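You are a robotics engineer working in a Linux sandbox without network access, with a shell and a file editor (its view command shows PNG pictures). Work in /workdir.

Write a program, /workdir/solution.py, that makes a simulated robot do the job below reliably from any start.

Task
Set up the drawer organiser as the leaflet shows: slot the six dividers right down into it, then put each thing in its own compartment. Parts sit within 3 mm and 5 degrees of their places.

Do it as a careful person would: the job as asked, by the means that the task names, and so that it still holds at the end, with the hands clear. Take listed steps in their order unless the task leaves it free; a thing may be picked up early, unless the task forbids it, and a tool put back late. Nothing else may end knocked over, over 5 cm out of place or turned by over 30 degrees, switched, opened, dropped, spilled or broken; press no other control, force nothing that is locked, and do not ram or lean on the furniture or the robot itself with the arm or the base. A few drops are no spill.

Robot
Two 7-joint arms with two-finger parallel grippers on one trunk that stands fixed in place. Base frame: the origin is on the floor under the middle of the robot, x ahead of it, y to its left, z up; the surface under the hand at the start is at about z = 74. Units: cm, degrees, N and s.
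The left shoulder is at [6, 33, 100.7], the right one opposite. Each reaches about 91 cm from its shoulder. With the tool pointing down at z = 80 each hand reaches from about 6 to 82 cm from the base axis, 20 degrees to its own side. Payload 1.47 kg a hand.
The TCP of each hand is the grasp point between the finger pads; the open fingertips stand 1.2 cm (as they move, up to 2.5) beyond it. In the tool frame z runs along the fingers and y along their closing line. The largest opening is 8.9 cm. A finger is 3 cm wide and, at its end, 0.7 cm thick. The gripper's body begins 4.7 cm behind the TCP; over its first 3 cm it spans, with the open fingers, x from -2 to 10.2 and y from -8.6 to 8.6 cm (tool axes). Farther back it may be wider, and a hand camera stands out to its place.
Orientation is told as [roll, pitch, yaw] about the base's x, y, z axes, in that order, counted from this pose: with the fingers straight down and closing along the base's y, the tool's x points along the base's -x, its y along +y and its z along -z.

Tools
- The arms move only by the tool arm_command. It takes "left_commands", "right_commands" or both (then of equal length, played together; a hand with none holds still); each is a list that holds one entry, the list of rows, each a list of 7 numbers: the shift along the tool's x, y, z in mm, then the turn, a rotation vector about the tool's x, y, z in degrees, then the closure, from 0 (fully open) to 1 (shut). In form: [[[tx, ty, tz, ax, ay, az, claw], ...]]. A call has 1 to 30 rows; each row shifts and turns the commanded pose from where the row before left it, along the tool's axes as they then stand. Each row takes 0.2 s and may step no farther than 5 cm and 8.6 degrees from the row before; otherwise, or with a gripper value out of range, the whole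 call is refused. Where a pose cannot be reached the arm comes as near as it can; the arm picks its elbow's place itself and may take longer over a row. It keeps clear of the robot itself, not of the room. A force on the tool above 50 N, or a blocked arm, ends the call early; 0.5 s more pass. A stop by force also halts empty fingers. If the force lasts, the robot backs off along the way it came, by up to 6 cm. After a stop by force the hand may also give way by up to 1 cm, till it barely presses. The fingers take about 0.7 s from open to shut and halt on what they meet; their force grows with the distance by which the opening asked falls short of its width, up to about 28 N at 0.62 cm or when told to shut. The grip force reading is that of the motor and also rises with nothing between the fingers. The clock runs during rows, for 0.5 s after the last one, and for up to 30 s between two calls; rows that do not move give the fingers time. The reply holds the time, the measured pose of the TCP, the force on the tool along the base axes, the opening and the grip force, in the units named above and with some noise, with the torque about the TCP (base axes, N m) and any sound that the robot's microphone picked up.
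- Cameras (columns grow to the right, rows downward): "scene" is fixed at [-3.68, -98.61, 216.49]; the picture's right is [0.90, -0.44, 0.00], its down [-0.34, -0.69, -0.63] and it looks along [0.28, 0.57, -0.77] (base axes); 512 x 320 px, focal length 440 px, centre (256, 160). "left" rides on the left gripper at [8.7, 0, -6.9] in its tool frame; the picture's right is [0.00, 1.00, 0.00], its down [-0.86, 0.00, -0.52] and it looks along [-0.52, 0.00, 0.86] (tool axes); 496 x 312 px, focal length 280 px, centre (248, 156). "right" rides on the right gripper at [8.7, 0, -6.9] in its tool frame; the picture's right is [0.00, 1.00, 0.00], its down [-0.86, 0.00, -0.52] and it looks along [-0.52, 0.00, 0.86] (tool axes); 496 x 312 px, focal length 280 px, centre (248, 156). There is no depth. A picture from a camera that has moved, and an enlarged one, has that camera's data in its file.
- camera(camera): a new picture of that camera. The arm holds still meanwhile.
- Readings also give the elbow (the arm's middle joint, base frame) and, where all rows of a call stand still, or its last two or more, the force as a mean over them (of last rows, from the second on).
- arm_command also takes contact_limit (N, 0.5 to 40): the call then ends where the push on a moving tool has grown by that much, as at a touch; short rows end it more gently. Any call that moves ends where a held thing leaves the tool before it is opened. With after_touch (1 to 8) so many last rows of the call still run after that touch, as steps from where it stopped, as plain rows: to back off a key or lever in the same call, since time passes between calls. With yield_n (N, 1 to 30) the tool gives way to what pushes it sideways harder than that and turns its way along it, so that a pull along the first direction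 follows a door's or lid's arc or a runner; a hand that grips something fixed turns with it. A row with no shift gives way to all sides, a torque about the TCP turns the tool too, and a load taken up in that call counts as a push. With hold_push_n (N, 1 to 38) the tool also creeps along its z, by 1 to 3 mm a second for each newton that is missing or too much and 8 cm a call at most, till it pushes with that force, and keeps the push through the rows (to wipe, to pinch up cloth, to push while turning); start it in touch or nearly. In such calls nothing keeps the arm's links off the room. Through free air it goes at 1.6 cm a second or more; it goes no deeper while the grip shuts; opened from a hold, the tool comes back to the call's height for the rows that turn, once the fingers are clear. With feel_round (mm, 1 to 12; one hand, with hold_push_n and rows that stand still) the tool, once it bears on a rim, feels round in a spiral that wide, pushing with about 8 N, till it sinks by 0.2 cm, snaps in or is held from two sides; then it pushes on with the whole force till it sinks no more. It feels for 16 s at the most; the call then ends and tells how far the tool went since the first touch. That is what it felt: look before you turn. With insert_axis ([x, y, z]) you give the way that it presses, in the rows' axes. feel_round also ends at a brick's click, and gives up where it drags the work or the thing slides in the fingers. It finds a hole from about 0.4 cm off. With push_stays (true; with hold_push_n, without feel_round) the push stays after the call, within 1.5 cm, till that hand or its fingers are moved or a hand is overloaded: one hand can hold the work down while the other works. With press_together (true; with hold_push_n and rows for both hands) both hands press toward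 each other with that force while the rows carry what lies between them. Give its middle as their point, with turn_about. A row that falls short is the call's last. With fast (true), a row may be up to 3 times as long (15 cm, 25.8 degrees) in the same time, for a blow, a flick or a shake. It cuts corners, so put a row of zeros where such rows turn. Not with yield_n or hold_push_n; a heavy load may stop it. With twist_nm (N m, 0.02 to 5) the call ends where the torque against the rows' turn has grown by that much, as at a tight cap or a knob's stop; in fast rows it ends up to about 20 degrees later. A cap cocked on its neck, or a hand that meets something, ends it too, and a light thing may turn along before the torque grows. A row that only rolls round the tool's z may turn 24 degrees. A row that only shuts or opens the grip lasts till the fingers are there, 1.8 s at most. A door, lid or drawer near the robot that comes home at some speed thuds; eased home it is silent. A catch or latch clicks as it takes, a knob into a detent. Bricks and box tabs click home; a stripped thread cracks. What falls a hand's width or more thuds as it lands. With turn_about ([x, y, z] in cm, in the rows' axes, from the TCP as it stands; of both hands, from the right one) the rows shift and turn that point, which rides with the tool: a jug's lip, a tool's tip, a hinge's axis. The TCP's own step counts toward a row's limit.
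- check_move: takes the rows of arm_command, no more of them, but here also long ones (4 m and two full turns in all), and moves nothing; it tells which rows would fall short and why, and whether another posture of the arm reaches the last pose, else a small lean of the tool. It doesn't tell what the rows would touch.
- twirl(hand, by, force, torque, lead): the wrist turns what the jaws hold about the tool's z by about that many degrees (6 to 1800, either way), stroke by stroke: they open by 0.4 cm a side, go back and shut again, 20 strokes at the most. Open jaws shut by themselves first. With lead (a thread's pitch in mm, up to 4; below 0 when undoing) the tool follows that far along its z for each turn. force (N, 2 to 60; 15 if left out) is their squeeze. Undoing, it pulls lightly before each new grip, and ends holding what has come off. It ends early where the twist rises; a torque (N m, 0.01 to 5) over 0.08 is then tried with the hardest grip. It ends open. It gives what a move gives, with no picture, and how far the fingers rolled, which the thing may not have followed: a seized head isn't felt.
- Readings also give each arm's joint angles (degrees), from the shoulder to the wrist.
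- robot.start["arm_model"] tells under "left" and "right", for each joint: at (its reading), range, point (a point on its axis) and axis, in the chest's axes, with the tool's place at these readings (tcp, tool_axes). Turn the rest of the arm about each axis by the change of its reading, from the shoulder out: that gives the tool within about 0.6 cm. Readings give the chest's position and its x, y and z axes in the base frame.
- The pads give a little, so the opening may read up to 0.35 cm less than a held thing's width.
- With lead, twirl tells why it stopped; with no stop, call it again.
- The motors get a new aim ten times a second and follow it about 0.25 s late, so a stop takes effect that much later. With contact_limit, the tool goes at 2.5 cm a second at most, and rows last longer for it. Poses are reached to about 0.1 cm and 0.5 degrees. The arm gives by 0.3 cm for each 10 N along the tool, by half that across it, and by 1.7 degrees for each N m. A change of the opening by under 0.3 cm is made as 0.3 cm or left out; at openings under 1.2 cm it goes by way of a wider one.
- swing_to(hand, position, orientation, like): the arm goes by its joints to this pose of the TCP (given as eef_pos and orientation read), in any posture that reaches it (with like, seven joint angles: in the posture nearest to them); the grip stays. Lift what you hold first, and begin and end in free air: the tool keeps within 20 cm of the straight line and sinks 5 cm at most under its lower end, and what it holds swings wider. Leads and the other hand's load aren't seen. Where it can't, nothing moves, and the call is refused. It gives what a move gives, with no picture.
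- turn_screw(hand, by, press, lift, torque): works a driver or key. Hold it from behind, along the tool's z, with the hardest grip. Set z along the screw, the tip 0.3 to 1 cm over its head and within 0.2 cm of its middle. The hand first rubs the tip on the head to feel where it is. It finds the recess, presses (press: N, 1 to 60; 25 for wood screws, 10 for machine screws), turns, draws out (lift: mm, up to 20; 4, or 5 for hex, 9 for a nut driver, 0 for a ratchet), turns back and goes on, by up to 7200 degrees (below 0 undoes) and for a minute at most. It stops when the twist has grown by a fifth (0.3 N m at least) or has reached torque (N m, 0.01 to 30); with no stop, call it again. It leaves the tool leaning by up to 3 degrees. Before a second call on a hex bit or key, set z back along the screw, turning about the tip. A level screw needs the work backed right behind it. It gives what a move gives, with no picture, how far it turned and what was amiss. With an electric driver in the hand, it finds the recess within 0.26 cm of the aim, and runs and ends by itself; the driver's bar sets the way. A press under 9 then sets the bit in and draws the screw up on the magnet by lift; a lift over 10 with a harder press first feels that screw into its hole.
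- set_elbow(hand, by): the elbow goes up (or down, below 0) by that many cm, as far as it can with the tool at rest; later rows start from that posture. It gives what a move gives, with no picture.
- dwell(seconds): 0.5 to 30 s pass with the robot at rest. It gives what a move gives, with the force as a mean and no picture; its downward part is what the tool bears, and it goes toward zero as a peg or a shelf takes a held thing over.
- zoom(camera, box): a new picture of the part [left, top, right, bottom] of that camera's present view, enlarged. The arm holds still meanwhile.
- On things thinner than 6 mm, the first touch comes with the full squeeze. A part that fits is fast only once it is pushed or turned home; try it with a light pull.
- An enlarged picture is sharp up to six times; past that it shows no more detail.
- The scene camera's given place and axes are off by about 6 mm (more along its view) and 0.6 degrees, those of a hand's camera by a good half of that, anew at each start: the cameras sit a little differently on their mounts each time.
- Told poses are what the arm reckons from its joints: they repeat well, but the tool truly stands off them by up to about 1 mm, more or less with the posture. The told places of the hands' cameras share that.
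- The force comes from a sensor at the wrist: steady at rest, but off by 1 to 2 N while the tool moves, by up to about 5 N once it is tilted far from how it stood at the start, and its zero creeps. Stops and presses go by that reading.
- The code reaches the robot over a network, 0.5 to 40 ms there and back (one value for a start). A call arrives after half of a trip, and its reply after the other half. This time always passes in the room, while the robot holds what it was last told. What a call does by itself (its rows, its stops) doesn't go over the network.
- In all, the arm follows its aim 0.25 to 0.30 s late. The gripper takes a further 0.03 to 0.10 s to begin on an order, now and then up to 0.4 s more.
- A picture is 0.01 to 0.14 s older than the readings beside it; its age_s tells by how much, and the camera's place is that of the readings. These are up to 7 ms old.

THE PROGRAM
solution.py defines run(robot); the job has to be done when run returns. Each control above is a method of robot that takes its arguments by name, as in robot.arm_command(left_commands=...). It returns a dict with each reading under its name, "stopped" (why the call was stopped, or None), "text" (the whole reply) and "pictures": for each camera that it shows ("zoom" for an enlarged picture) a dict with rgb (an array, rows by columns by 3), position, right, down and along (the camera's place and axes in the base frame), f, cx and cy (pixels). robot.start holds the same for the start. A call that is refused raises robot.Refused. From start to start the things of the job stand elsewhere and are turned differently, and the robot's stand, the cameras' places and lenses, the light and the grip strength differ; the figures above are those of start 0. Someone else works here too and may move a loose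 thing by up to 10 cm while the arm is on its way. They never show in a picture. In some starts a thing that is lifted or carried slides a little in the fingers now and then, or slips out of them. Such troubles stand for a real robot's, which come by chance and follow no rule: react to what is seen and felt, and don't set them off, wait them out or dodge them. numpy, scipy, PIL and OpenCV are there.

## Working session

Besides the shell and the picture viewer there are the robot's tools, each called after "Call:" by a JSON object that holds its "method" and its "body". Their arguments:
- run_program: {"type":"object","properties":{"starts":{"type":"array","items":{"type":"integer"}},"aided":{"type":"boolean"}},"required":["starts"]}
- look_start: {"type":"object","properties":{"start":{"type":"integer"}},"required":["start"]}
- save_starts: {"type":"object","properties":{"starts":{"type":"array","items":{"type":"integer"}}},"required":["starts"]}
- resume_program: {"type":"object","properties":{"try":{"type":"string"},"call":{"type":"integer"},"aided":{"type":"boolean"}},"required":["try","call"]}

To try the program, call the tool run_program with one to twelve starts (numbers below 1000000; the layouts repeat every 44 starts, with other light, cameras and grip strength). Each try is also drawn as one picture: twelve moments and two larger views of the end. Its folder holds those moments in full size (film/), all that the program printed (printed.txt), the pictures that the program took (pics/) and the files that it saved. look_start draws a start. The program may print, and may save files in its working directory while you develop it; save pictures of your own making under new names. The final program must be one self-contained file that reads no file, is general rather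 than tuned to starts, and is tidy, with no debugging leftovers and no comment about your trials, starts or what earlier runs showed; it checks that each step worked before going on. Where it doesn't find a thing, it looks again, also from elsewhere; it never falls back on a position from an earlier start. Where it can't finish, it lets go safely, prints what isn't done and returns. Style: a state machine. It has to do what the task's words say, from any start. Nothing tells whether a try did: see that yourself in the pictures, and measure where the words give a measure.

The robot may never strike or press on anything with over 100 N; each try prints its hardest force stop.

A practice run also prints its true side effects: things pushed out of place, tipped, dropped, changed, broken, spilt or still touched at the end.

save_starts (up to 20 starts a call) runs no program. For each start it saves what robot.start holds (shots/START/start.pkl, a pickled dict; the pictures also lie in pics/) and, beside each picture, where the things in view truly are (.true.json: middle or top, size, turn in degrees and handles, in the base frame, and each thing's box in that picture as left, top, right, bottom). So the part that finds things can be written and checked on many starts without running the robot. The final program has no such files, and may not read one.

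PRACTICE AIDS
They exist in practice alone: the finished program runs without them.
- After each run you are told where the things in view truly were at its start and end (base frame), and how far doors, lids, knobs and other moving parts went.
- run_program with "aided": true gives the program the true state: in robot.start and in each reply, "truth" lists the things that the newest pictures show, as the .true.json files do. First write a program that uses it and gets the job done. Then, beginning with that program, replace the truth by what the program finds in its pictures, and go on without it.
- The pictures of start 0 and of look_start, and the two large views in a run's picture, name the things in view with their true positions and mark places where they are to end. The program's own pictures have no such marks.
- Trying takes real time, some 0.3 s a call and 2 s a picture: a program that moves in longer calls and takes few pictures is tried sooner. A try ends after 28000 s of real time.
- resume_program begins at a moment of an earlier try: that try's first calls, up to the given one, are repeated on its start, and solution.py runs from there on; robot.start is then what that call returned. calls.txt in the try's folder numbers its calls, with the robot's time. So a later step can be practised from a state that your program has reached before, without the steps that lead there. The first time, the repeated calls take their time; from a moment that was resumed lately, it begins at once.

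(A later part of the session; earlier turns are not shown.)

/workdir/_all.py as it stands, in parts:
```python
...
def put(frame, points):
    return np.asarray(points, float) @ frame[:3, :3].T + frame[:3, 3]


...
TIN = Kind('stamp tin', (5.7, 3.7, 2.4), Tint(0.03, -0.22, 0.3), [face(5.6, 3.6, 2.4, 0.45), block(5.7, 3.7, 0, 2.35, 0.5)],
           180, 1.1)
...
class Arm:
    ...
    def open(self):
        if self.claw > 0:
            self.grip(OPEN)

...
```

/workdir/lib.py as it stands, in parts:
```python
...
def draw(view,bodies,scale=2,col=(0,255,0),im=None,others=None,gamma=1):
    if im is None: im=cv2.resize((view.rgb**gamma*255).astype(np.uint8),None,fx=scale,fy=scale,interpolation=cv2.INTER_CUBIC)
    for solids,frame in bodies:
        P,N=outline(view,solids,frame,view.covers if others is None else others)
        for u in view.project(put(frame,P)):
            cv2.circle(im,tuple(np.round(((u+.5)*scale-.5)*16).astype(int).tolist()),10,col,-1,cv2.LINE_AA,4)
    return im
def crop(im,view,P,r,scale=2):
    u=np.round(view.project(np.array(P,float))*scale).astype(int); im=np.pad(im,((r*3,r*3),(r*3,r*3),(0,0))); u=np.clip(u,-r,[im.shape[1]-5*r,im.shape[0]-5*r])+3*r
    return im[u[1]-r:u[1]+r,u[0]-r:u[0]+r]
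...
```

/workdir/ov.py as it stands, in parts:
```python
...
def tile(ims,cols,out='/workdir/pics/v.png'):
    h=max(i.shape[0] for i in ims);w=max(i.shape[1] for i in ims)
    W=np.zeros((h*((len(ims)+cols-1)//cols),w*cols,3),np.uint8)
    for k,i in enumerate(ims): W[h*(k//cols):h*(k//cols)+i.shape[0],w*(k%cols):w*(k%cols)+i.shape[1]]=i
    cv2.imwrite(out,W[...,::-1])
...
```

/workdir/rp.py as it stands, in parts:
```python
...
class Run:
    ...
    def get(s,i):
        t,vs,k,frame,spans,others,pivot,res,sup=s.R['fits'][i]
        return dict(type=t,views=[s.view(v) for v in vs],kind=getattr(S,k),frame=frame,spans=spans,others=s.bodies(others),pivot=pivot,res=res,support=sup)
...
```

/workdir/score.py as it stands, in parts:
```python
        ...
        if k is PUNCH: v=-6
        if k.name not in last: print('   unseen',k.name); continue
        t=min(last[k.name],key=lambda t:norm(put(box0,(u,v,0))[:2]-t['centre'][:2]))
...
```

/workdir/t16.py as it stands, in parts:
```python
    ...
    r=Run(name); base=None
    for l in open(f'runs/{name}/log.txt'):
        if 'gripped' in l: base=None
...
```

View /workdir/pics/v.png

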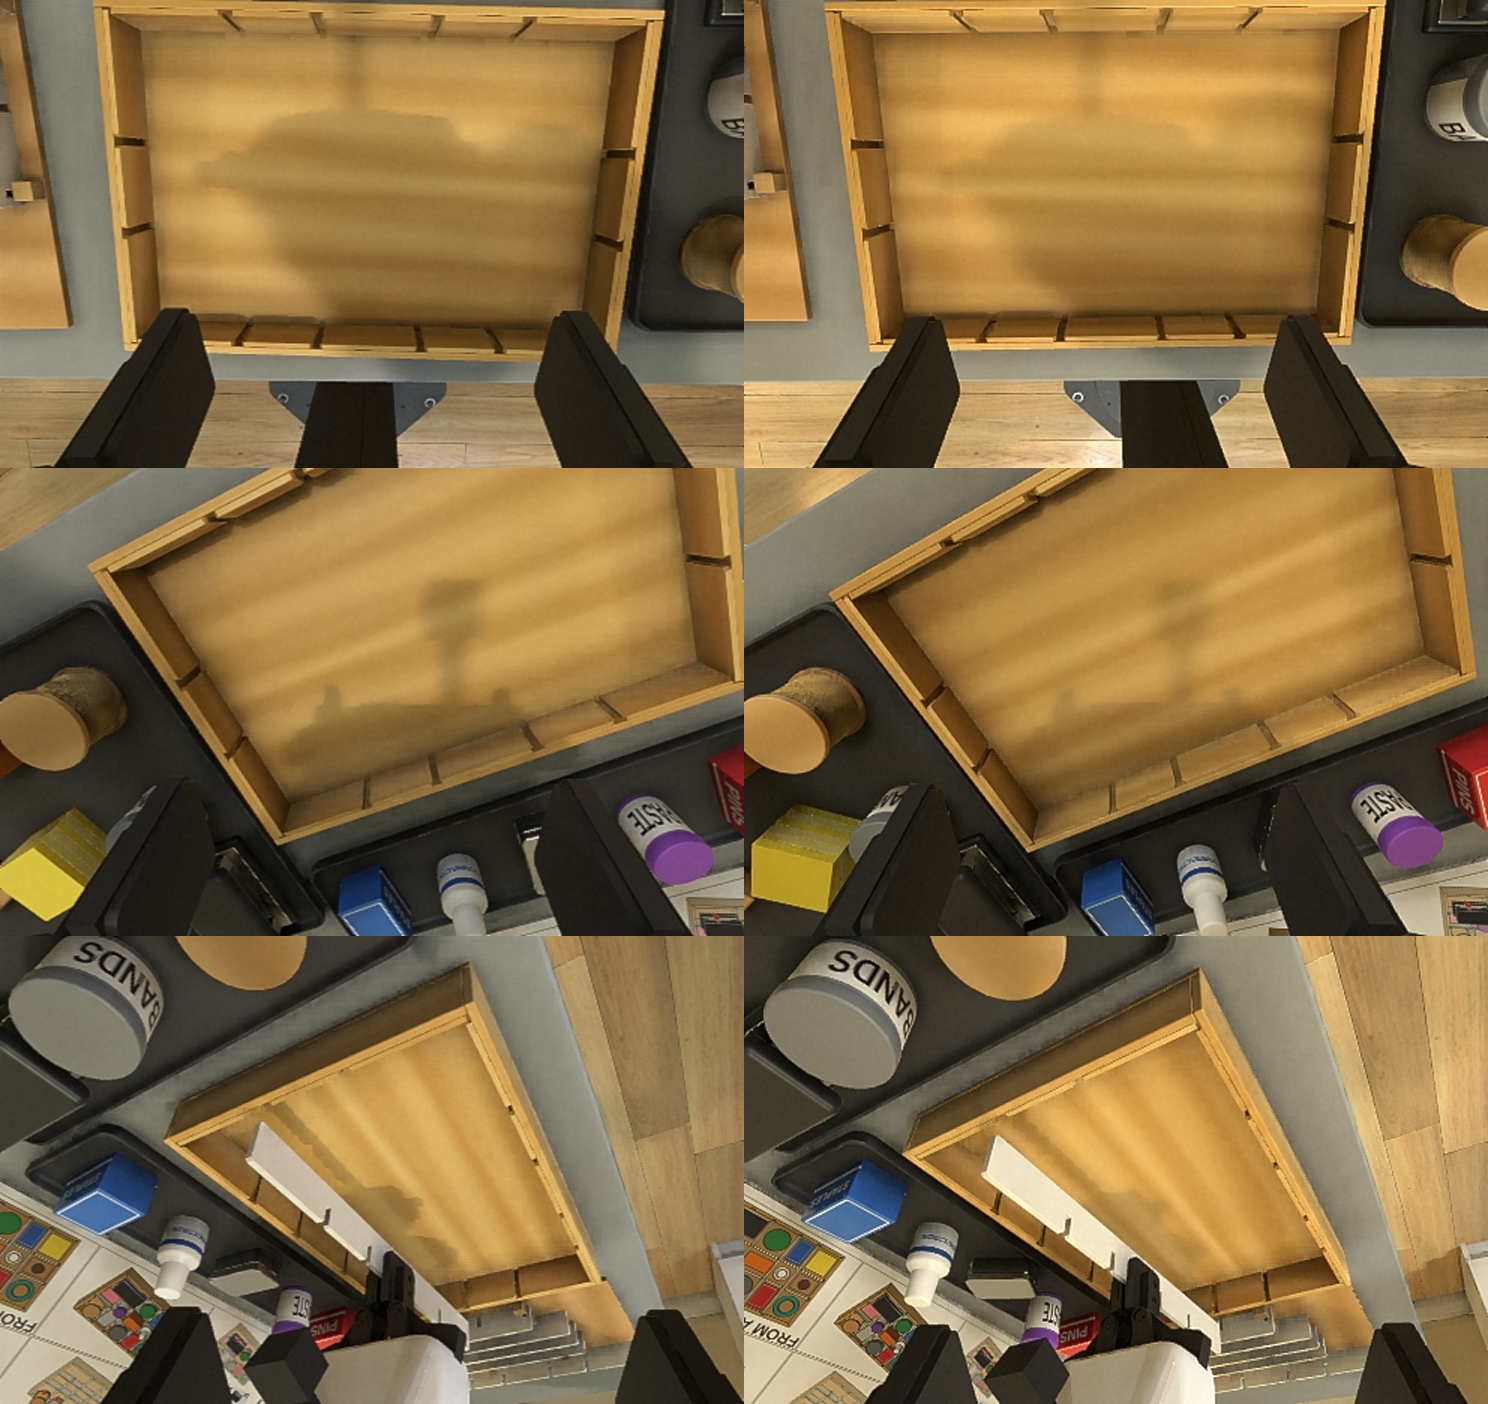

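```bash
cd /workdir && sed -i "s/        if k.name not in last: print('   unseen',k.name); continue/        if k.name not in last: continue/" score.py; for s in 0 11 5 12 9 13; do echo "## $s"; grep -B9 -A22 TROUBLE runs/011_start$s/log.txt | grep -E "plan|above|gripped|STOPPED|slide|moved [0-9]*[1-9][0-9]*\.|moved 0.[2-9]|box <" | sed 's/stopped in row/row/; s/the commanded pose.*got//; s/the force on the tool changed by as much as was asked/contact/' | cut -c1-220; done; echo; grep -h -E -B3 -A16 "== NUDGE" runs/011_start*/log.txt | grep -E "checked|nudge" | cut -c1-200
```

```text
## 0
c288 f106 above fit(<57.05 -27.02 74.40|0.0 0.0 0.00> s0.83 n220) [-0.08 -0.02 0.00] 
c291 f106 gripped 5.05 5.20 27.50 [0.10 0.90 0.30]
c293 f106 right STOPPED row 8 (right hand): the held thing left the tool; the commanded pose is now the measured one [56.72 -23.99 86.11 -163.80 0.00 0.00] F [0.20 0.30 -0.10] M [-0.04 0.04 0.00] w 3.97
c298 f107    box <45.98 4.90 74.00|0.0 0.0 -90.30> 
## 11
c425 f150 plan right  0.12 1.95 1.80 3.75 [68.02 -9.66 81.69 -150.00 0.00 0.00] [48.43 1.19 81.79 -151.27 0.00 0.00]
c430 f151 above fit(<68.07 -9.70 74.40|0.0 0.0 0.00> s0.80 n102) [0.06 -0.04 0.00] TRUE-[-0.07 0.00 0.00] yaw 0 tilt 0
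c433 f151 gripped 2.00 1.95 25.20 [0.20 -0.80 -0.20]
c435 f151 right STOPPED row 4 (right hand): the held thing left the tool; the commanded pose is now the measured one [68.06 -9.74 88.42 -150.00 0.10 0.10] F [0.30 -0.10 -0.60] M [-0.01 0.03 -0.01] w 0.96
c440 f152    box <48.33 -4.44 74.00|0.0 0.0 -91.25> 
c455 f157 search hole punch 0.34 fit(<63.01 -26.25 74.40|0.0 0.0 -0.14> s0.58 n784) TRUE-[-0.21 0.05 -0.00] yaw 0 tilt 0 [moved 0.23]
c455 f157 plan right  0.12 1.95 1.80 3.75 [68.22 -10.04 81.69 -150.00 0.00 0.00] [48.45 1.16 81.79 -151.25 0.00 0.00]
## 5
c356 f130 plan right  2.34 3.60 1.10 5.40 [63.72 -29.77 77.72 -115.06 0.00 0.00] [47.66 1.83 77.82 -88.41 0.00 0.00]
c361 f131 above fit(<63.76 -29.75 74.40|0.0 0.0 64.83> s0.95 n87) [0.03 0.01 0.00] TRUE-[0.04 -0.05 0.00] yaw 0 tilt 0
c364 f131 gripped 2.60 3.60 0.00 [-0.40 -0.20 0.20]
c371 f132    box <47.34 13.01 74.00|0.0 0.0 -88.17> 
## 12
c358 f130 plan right  0.20 5.20 1.30 7.00 [58.35 -26.88 79.92 -165.00 0.00 0.00] [60.26 -3.53 80.02 -112.98 0.00 0.00]
c361 f131 above fit(<58.31 -26.86 74.40|0.0 0.0 0.00> s0.65 n220) [-0.04 0.02 0.00] 
c364 f131 gripped 4.20 5.20 0.00 [-0.60 -0.20 -0.70]
c371 f132    box <54.29 -4.17 74.00|0.0 0.0 -82.96> 
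## 9
c313 f115 plan right  0.11 5.00 1.30 6.80 [47.99 -12.36 79.96 -150.00 0.00 0.00] [59.04 -0.44 80.06 -148.92 0.00 0.00]
c319 f116 above fit(<47.98 -12.36 74.40|0.0 0.0 0.00> s0.72 n245) [-0.01 0.00 0.00] 
c321 f116 right STOPPED row 10 (right hand): contact;  [48.00 -12.31 80.88 -149.90 0.10 0.20] F [0.60 1.30 1.80] M [-0.18 0.00 0.01] w 6.84
c328 f117    box <52.84 10.70 74.00|0.0 0.0 -88.93> 
## 13
c269 f97 plan right BAY 0.14 5.20 1.20 7.00 [67.99 -17.71 78.42 -165.00 0.00 0.00] [48.43 5.29 78.52 -169.23 0.00 0.00]
c274 f98 above fit(<67.93 -17.75 74.40|0.0 0.0 0.00> s0.89 n222) [-0.06 -0.04 0.00] 
c276 f98 right STOPPED row 10 (right hand): contact;  [68.02 -17.78 79.31 -165.30 0.00 -0.20] F [0.00 -0.70 1.10] M [0.08 -0.01 0.02] w 6.96
c283 f99    box <55.32 13.87 74.00|0.0 0.0 -94.07> 

c260 f99 nudge False [0.04 -0.03 0.07 -0.08 0.10 -0.10] F [-1.50 1.00 3.50] by [-0.02 -0.04 0.00 -5.63 0.00 0.00]
c264 f99 nudged [0.04 0.04 0.00 0.13 0.30 -0.10] F [0.30 0.20 4.20]
c269 f102 checked stamp tin left  <-0.00 0.15 0.00|0.0 0.0 5.48> off <-0.00 0.15 0.00|0.0 0.0 5.48> [0.61 0.62] 151 
c276 f102 nudge False [0.04 -0.02 0.07 -0.08 0.30 0.00] F [0.50 -0.60 3.60] by [-0.04 -0.13 0.00 -5.48 0.00 0.00]
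c277 f102 nudged [0.01 -0.03 0.00 0.18 -0.20 -0.10] F [-1.10 0.70 4.10]
c282 f105 checked stamp tin left  <-0.01 0.10 0.00|0.0 0.0 2.93> off <-0.01 0.10 0.00|0.0 0.0 2.93> [0.65 0.65] 165 
c258 f94 nudge False [0.05 -0.04 0.03 0.10 0.00 0.10] F [-2.40 -1.60 5.50] by [0.12 0.24 0.00 -0.23 0.00 -0.00]
c259 f94 nudged [0.04 0.00 0.02 0.23 0.00 0.00] F [-1.40 -1.80 5.00]
c264 f97 checked stamp tin right  <-0.06 0.02 0.00|0.0 0.0 1.01> off <-0.06 0.02 0.00|0.0 0.0 1.01> [0.63 0.63] 170 
c261 f94 nudge False [0.04 -0.01 0.03 -0.35 -0.10 0.00] F [-1.10 -0.70 4.10] by [-0.13 -0.22 0.00 0.19 0.00 0.00]
c265 f94 nudged [-0.01 0.04 0.01 0.11 -0.10 0.20] F [-0.40 -1.00 5.40]
c270 f97 checked stamp tin right  <-0.09 0.09 0.00|0.0 0.0 -0.01> off <-0.09 0.09 0.00|0.0 0.0 -0.01> [0.77 0.77] 144 
c289 f106 nudge False [-0.02 -0.00 0.05 0.02 0.00 0.00] F [-1.20 0.80 5.00] by [0.20 -0.08 0.00 -7.37 0.00 0.00]
c290 f106 nudged [-0.01 -0.01 0.01 0.07 0.20 -0.10] F [0.30 -1.30 3.70]
c295 f109 checked stamp tin left  <-0.03 -0.04 0.00|0.0 0.0 0.20> off <-0.03 -0.04 0.00|0.0 0.0 0.20> [0.74 0.74] 165 
c262 f94 nudge False [0.03 0.04 0.05 0.04 0.00 0.00] F [-1.00 -0.80 3.00] by [0.12 -0.21 0.00 0.44 0.00 0.00]
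c264 f94 nudged [-0.03 -0.04 0.00 0.06 -0.10 -0.10] F [-0.40 0.80 2.60]
c269 f97 checked stamp tin right  <-0.05 -0.06 0.00|0.0 0.0 0.04> off <-0.05 -0.06 0.00|0.0 0.0 0.04> [0.64 0.64] 169 
c410 f147 nudge True [0.04 -0.00 0.06 -0.36 0.40 -0.30] F [0.00 -0.40 0.50] by [0.20 0.10 0.15 0.00 0.00 0.00]
c411 f147 nudged [0.01 -0.03 -0.06 0.00 -0.10 0.00] F [-0.20 0.00 -0.60]
c416 f150 checked rubber band tub right  <0.02 -0.08 0.00|0.0 0.0 0.00> off <0.02 -0.08 0.00|0.0 0.0 -0.00> [0.85 0.85] 181 
c577 f199 nudge True [0.01 0.01 0.02 -0.09 0.10 -0.20] F [-1.10 0.00 2.50] by [-0.04 0.28 0.15 0.00 0.00 0.00]
c578 f199 nudged [0.01 0.02 -0.06 0.00 -0.00 0.10] F [-0.40 0.10 -0.80]
c583 f202 checked paper clip tub left  <0.01 -0.02 0.00|0.0 0.0 -0.00> off <0.01 -0.02 0.00|0.0 0.0 -0.00> [0.90 0.90] 174 TRUE-[0.07 -0.00 0.00] yaw 0 tilt 0
c259 f94 nudge False [0.04 0.03 0.06 0.07 0.30 -0.20] F [-0.90 -1.10 3.20] by [-0.02 0.06 0.00 -4.40 0.00 -0.00]
c262 f94 nudged [-0.02 0.00 0.01 -0.10 0.10 -0.20] F [-0.40 0.90 3.10]
c267 f97 checked stamp tin right  <-0.07 -0.07 0.00|0.0 0.0 1.20> off <-0.07 -0.07 0.00|0.0 0.0 1.20> [0.72 0.72] 164 
c265 f99 nudge False [-0.02 0.01 0.03 0.11 -0.10 -0.10] F [-2.10 -1.80 5.70] by [-0.25 -0.10 0.00 -1.02 0.00 0.00]
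c267 f99 nudged [0.02 -0.00 -0.02 -0.38 -0.00 0.10] F [1.20 0.20 4.40]
c272 f102 checked stamp tin right  <-0.09 -0.06 0.00|0.0 0.0 0.52> off <-0.09 -0.06 0.00|0.0 0.0 0.52> [0.58 0.58] 173 
c268 f99 nudge False [0.03 0.01 0.04 0.25 -0.30 0.10] F [-1.20 -1.10 3.60] by [0.18 0.23 0.00 2.89 0.00 -0.00]
c269 f99 nudged [0.03 -0.03 -0.02 -0.39 0.30 0.00] F [-0.80 -1.30 3.20]
c274 f102 checked stamp tin right  <0.01 0.02 0.00|0.0 0.0 0.77> off <0.01 0.02 0.00|0.0 0.0 0.77> [0.73 0.73] 169 
c257 f94 nudge False [0.08 -0.05 0.05 -0.15 0.00 0.20] F [-1.70 1.20 6.10] by [0.06 0.04 0.00 -5.50 0.00 0.00]
c261 f94 nudged [0.06 0.13 -0.01 -0.20 -0.30 0.10] F [-0.20 1.70 4.30]
c266 f97 checked stamp tin left  <-0.07 0.18 0.00|0.0 0.0 2.57> off <-0.07 0.18 0.00|0.0 0.0 2.57> [0.62 0.62] 163 
c593 f213 nudge False [0.06 -0.01 0.05 -0.32 -0.10 0.00] F [-0.90 0.10 3.80] by [0.01 -0.22 0.00 -3.01 0.00 0.00]
c595 f213 nudged [0.02 -0.04 -0.01 -0.19 -0.30 -0.00] F [0.70 0.60 3.70]
c600 f216 checked stamp tin left  <-0.05 -0.03 0.00|0.0 0.0 -0.24> off <-0.05 -0.03 0.00|0.0 0.0 -0.24> [0.54 0.54] 172 
```

```bash
cd /workdir && cat > t18.py <<'E'
from rp import *
import re
ims=[]
for s in (0,5,10,13,12,1):
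    name='011_start%d'%s; r=Run(name)
    for l in [l for l in open(f'runs/{name}/log.txt') if 'checked stamp tin' in l and 'BAY' not in l][:2]:
        i=int(l.split()[1][1:]); j=max((i-1,i),key=lambda j:r.R['fits'][j][8]); g=r.get(j); v=g['views'][0]
        im=draw(v,[(TIN.solids[:1],g['res'])],3.2,others=v.covers+g['others'],gamma=.8)
        c=crop(im,v,put(g['res'],(0,0,2.4)),185,3.2).copy(); cv2.putText(c,'%d '%s+l.split('off')[1][:32],(3,14),0,.5,(255,255,0)); ims.append(c)
tile(ims,4)
E
python t18.py
```

```text
(no output)
```

View /workdir/pics/v.png

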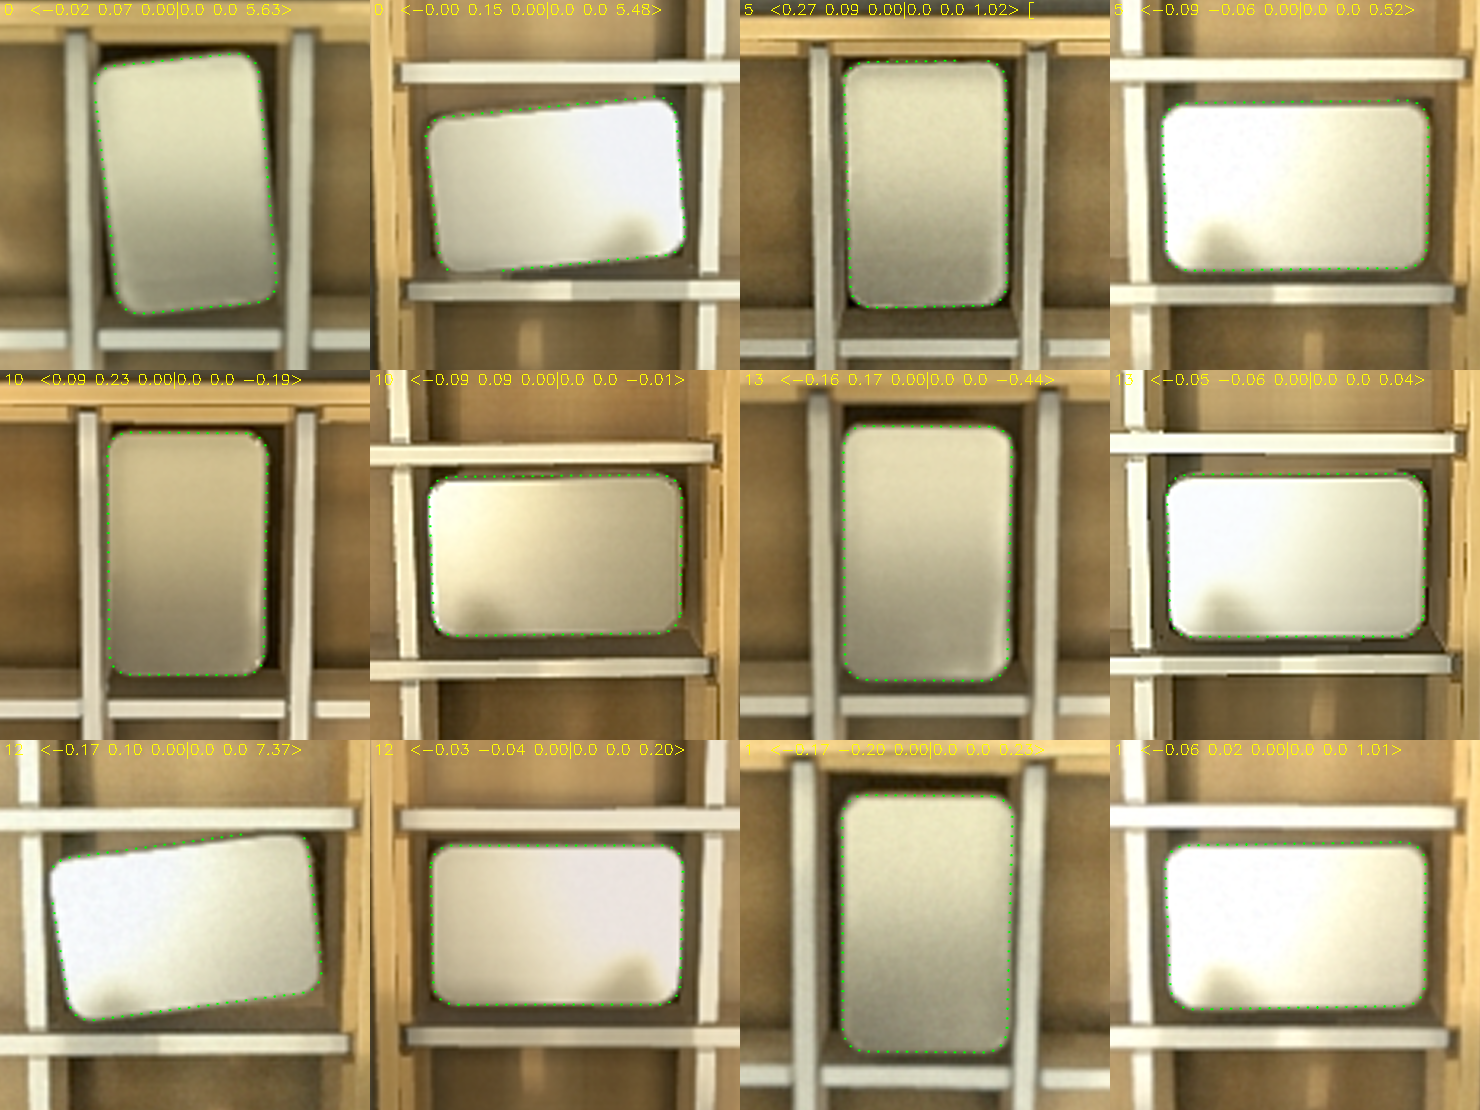

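```bash
cd /workdir && wc -l src/*.py && cat src/a_head.py src/b_shapes.py src/c_kinds.py
```

```text
   66 src/a_head.py
   87 src/b_shapes.py
   97 src/c_kinds.py
  271 src/d_vision.py
   53 src/e_calib.py
  216 src/f_arm.py
  109 src/g_plan.py
  497 src/h_job.py
 1396 total
"""Set up the drawer organiser as its leaflet shows: six dividers, then fourteen things.

Units are cm, degrees and N. A pose is a 4x4 matrix. Every part is known by its shape; the hand
cameras find it by its colour and outline, and the same outline fit tells how it lies in the fingers
and how it sits in the organiser. A state machine takes the parts in the leaflet's order.
"""
import copy
import itertools
from contextlib import suppress
from dataclasses import dataclass
from enum import Enum, auto

import cv2
import numpy as np
from scipy.ndimage import gaussian_filter1d
from scipy.optimize import least_squares
from scipy.spatial.transform import Rotation


# ---------------------------------------------------------------- poses

def pose(at=(0, 0, 0), yaw=0.0, pitch=0.0, roll=0.0):
    out = np.eye(4)
    out[:3, :3] = Rotation.from_euler('xyz', [roll, pitch, yaw], degrees=True).as_matrix()
    out[:3, 3] = at
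    return out


def twist(six):
    """The pose of a shift (first three numbers) and a rotation vector (last three)."""
    out = pose(six[:3])
    out[:3, :3] = Rotation.from_rotvec(six[3:6], degrees=True).as_matrix()
    return out


def inv(frame):
    return np.linalg.inv(frame)


def put(frame, points):
    return np.asarray(points, float) @ frame[:3, :3].T + frame[:3, 3]


def yaw_of(frame):
    return float(np.degrees(np.arctan2(frame[1, 0], frame[0, 0])))


def tilt_of(frame):
    return float(np.degrees(np.arccos(np.clip(frame[2, 2], -1, 1))))


def wrap(angle, period=360.0):
    return (angle + period / 2) % period - period / 2


def heading(angle):
    return np.array([np.cos(np.radians(angle)), np.sin(np.radians(angle)), 0.0])


def norm(vector):
    return float(np.linalg.norm(vector))


UP = np.array([0.0, 0.0, 1.0])
FINGERS_DOWN = np.diag([-1.0, 1.0, -1.0, 1.0])


# ---------------------------------------------------------------- shapes

def ring(a, b, z, corner=0.0):
    """A rectangle with half sizes a and b and round corners (a circle where corner = a = b)."""
    steps = 1 if corner <= 0 else 4 if corner < 0.7 else 13
    turns = np.concatenate([np.linspace(q, q + 1, steps) for q in range(4)]) * np.pi / 2
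    signs = np.repeat([[1, 1], [-1, 1], [-1, -1], [1, -1]], steps, axis=0)
    flat = signs * [a - corner, b - corner] + corner * np.column_stack([np.cos(turns), np.sin(turns)])
    return np.column_stack([flat, np.full(len(flat), z)])


class Solid:
    """A convex body, or (with a normal) the edges of a flat face. A hole has the part's colour outside."""

    WAYS = np.vstack([[np.array(way) / norm(way) for way in itertools.product((-1, 0, 1), repeat=3) if any(way)],
                      [heading(22.5 + 45 * k) for k in range(8)]])

    def __init__(self, points, normal=None, hole=False, ways=WAYS):
        self.points, self.normal, self.hole, self.ways = np.asarray(points, float), normal, hole, ways
        self.extent = (self.points @ ways.T).max(0)

    def moved(self, frame):
        normal = None if self.normal is None else frame[:3, :3] @ self.normal
        return Solid(put(frame, self.points), normal, self.hole, self.ways @ frame[:3, :3].T)

    def distance(self, points):
        return (points @ self.ways.T - self.extent).max(-1)

    def hides(self, points, eye, margin):
        """Which of the points the body, grown by the margin, hides from the eye."""
        if self.normal is not None:
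            return np.zeros(len(points), bool)
        room = margin + self.extent - points @ self.ways.T
        rate = (eye - points) @ self.ways.T
        cross = room / np.where(np.abs(rate) < 1e-9, 1e-9, rate)
        enter = np.where(rate <= -1e-9, cross, 0).max(1)
        return np.maximum(enter, 0) < np.where(rate > -1e-9, cross, 1).min(1)


def block(length, width, low, high, corner=0.0, bevel=0.0):
    rings = []
    for angle in np.radians([0, 30, 60, 90] if bevel else [0]):
        inset, rise = bevel * (1 - np.cos(angle)), bevel * (1 - np.sin(angle))
        for z in (low + rise, high - rise):
            rings.append(ring(length / 2 - inset, width / 2 - inset, z, max(corner, bevel) - inset))
    return Solid(np.vstack(rings))


def turned(*profile):
    """A body of revolution from (diameter, height) pairs."""
    return Solid(np.vstack([ring(d / 2, d / 2, z, d / 2) for d, z in profile]))


def face(length, width, z, corner=0.0, hole=False):
    return Solid(ring(length / 2, width / 2, z, corner), UP, hole)


def disc(diameter, z, hole=False):
    return face(diameter, diameter, z, diameter / 2, hole)


def carton(length, width, height):
    return [face(length, width, height), block(length, width, 0, height)]


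def tub(diameter, height, lid):
    return [disc(diameter - 0.1, height), turned((diameter, height - lid), (diameter, height - 0.1)),
            turned((diameter - 0.2, 0.1), (diameter - 0.2, height - lid))]


OPEN = 8.88
ON_EDGE = pose(roll=90)
FINGER = [block(2.8, 3.6, -0.2, 0.0, 0.25).moved(pose((0, 0, -1.93)) @ ON_EDGE),
          block(3.0, 3.8, -0.7, -0.2, 0.3).moved(pose((0, 0, -1.9)) @ ON_EDGE),
          block(1.5, 3.0, -1.25, -0.7, 0.4).moved(pose((0, 0, -2.35)) @ ON_EDGE),
          block(2.4, 4.0, -1.8, 0.0).moved(pose((0, 0, -5.7)) @ ON_EDGE)]


def tip_of(opening):
    """How far the fingertips stand beyond the TCP: the fingers swing on 5.5 cm links."""
    return float(np.sqrt(5.5 ** 2 - (opening / 2 - 0.895) ** 2) - 3.005)


def finger_frames(opening):
    return [pose((0, side * opening / 2, tip_of(opening)), yaw=90 - 90 * side) for side in (1, -1)]



# ---------------------------------------------------------------- the parts

@dataclass(frozen=True)
class Tint:
    """A colour as log(red / green) and log(blue / green), with the range of its brightness."""
    red: float
    blue: float
    darkest: float = 0.15
    brightest: float = 1.0


@dataclass(eq=False)
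class Kind:
    """A part's shape, in a frame at the middle of its foot with x along its length."""
    name: str
    size: tuple
    tint: Tint
    solids: list
    period: float = 180.0      # the turn after which it looks the same; 0 for a round thing
    depth: float = 1.2         # how far below its top the fingertips go
    grips: dict = None         # the width between the pads, by the tool's turn against the part
    mark: Solid = None         # the outline from above by which it is searched

    def __post_init__(self):
        length, width, _ = self.size
        self.grips = self.grips or ({0: width, 90: length} if self.period == 180 else {0: width})
        self.mark = self.mark or self.solids[0]


TABLE = 74.0
TRAY = 0.4
FLOOR = 0.5
RACK = 0.6
SHEET, BLADE, NOTCH, CHAMFER = 0.4, 2.8, 0.46, 0.15
COLUMN_LINES = (-8.0, -3.2, 3.2, 8.0)
ROW_LINES = (-2.6, 2.6)

WOOD, IVORY = Tint(0.2, -0.55), Tint(0.04, -0.19, 0.5)
ORGANISER = Kind('organiser', (30, 20, 3.6), WOOD, [block(30, 20, 0, 3.6, 0.1, 0.1)], mark=face(30, 20, 3.6))
WALLS = [block(*size, 0, 3.6).moved(pose(side * np.array(at))) for side in (-1, 1)
         for size, at in (((30, 0.8), (0, 9.6, 0)), ((0.8, 20), (14.6, 0, 0)))]


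def divider(name, length, notches, notches_up, period=180.0):
    cuts = sorted([-length / 2 + CHAMFER, length / 2 - CHAMFER] +
                  [x + side * (NOTCH / 2 + CHAMFER) for x in notches * notches_up for side in (-1, 1)])
    tops = [face(b - a, SHEET, BLADE).moved(pose(((a + b) / 2, 0, 0))) for a, b in zip(cuts[::2], cuts[1::2])]
    slits = [face(NOTCH, BLADE / 2, SHEET / 2, hole=True).moved(pose((x, 0, BLADE * (0.25 + 0.5 * notches_up)), roll=roll))
             for x in notches for roll in (-90, 90)]
    return Kind(name, (length, SHEET, BLADE), IVORY, [block(length, SHEET, 0, BLADE), *tops, *slits], period, 1.8,
                {0: SHEET}, face(length, SHEET, BLADE))


LONG = divider('long divider', 28.9, COLUMN_LINES, True)
CROSS = divider('cross divider', 18.9, ROW_LINES, False)
SHORT = divider('short divider', 12.75, (-5.675, -0.475), False, 360.0)
DIVIDERS = (LONG, CROSS, SHORT)

TAPE = Kind('washi tape roll', (5.2, 5.2, 3.0), Tint(-0.84, -0.13),
            [disc(5.2, 3.0), turned((5.2, 0), (5.2, 3.0)), disc(3.15, 3.0, hole=True)], 0)
PRINTED_BOX = [*carton(5.6, 3.6, 3.4), face(5.02, 3.28, 3.4, hole=True), face(4.72, 2.98, 3.4)]
PINS = Kind('drawing pin box', (5.6, 3.6, 3.4), Tint(1.12, -0.18), PRINTED_BOX)
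BANDS = Kind('rubber band tub', (5.2, 5.2, 4.6), Tint(0.02, -0.12, 0.35), tub(5.2, 4.6, 0.9), 0, 1.3)
TIN = Kind('stamp tin', (5.7, 3.7, 2.4), Tint(0.03, -0.22, 0.3), [face(5.6, 3.6, 2.4, 0.45), block(5.7, 3.7, 0, 2.35, 0.5)],
           180, 1.1)
TWINE = Kind('twine spool', (5.0, 5.0, 4.6), Tint(0.24, -0.51, 0.3),
             [disc(4.9, 4.6), turned((5.0, 4.2), (5.0, 4.55)), turned((4.6, 0.4), (4.6, 4.2)), turned((5.0, 0), (5.0, 0.4))], 0, 1.3)
STAMP = Kind('address stamp', (5.2, 3.8, 5.8), Tint(0.26, -0.48),
             [face(5.1, 3.7, 1.9), block(5.2, 3.8, 0.3, 1.9, bevel=0.15), turned((1.6, 1.9), (1.4, 3.4)),
              turned((1.4, 3.4), (2.6, 4.6), (2.6, 5.3), (2.3, 5.65), (1.6, 5.8))], 180, 1.7, dict.fromkeys(range(0, 180, 30), 2.6))
BOTTLE = Kind('correction fluid bottle', (3.2, 3.2, 6.6), Tint(0.01, -0.11, 0.6),
              [turned((3.2, 0.1), (3.2, 3.6), (2.2, 4.1)), turned((2.0, 4.1), (1.85, 6.6))], 0, 1.8, {0: 1.95}, disc(3.2, 3.4))
BATTERY = Kind('battery carton', (5.6, 3.0, 5.2), Tint(0.5, -0.82), carton(5.6, 3.0, 5.2), 180, 1.7)
PASTE = Kind('paste pot', (3.6, 3.6, 5.2), Tint(0.49, 0.55), tub(3.6, 5.2, 1.1), 0, 1.5)
RUBBER = Kind('block rubber', (5.2, 3.6, 2.0), Tint(0.46, -0.03), [block(5.2, 3.6, 0, 2.0, bevel=0.35)], 180, 1.1,
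              mark=face(5.2, 3.6, 1.6, 0.35))
MEMO = Kind('memo cube', (5.1, 5.1, 4.2), Tint(0.07, -0.95), carton(5.1, 5.1, 4.2), 90)
STAPLES = Kind('staple box', (5.6, 3.6, 3.4), Tint(-0.55, 0.41), PRINTED_BOX)
CLIPS = Kind('paper clip tub', (5.2, 5.2, 4.0), Tint(-0.69, -0.66), tub(5.2, 4.0, 0.9), 0)
PUNCH = Kind('hole punch', (9.8, 5.0, 4.4), Tint(0.04, -0.17, 0.0),
             [block(9.6, 4.6, 3.2, 4.4, bevel=0.35), block(9.8, 5.0, 0, 0.9, bevel=0.3), face(9.0, 4.2, 1.05)], 180, 1.3,
             {0: 4.8}, face(9.5, 4.4, 4.15, 0.35))

# The leaflet, step by step: each part with its place and turn in the organiser, whose x points to
# the robot's right and whose y points away from it. Within a step the low things come first, since
# the fingers need the room beside them.
LEAFLET = [
    (LONG, 0, 2.6, 0), (LONG, 0, -2.6, 0),
    (CROSS, -8, 0, 90), (CROSS, -3.2, 0, 90), (CROSS, 3.2, 0, 90),
    (SHORT, 8, 3.075, 90),
    (TIN, 5.6, 6, 90), (TAPE, -11.2, 6, 0), (PINS, -5.6, 6, 90), (TWINE, 11.2, 6, 0), (BANDS, 0, 6, 0),
    (RUBBER, 11.2, 0, 0), (PASTE, 5.6, 0, 0), (BATTERY, 0, 0, 0), (STAMP, -11.2, 0, 0), (BOTTLE, -5.6, 0, 0),
    (STAPLES, -5.6, -6, 90), (CLIPS, 0, -6, 0), (MEMO, -11.2, -6, 0), (PUNCH, 8.8, -6.08, 0)]
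SEARCH_ORDER = [CROSS, LONG, SHORT, MEMO, STAPLES, PINS, CLIPS, PASTE, TAPE, BATTERY, RUBBER, TWINE, STAMP, BOTTLE, BANDS, TIN, PUNCH]
GRID = Kind('grid', ORGANISER.size, IVORY, [kind.mark.moved(pose((u, v, FLOOR), turn)) for kind, u, v, turn in LEAFLET[:6]])
```

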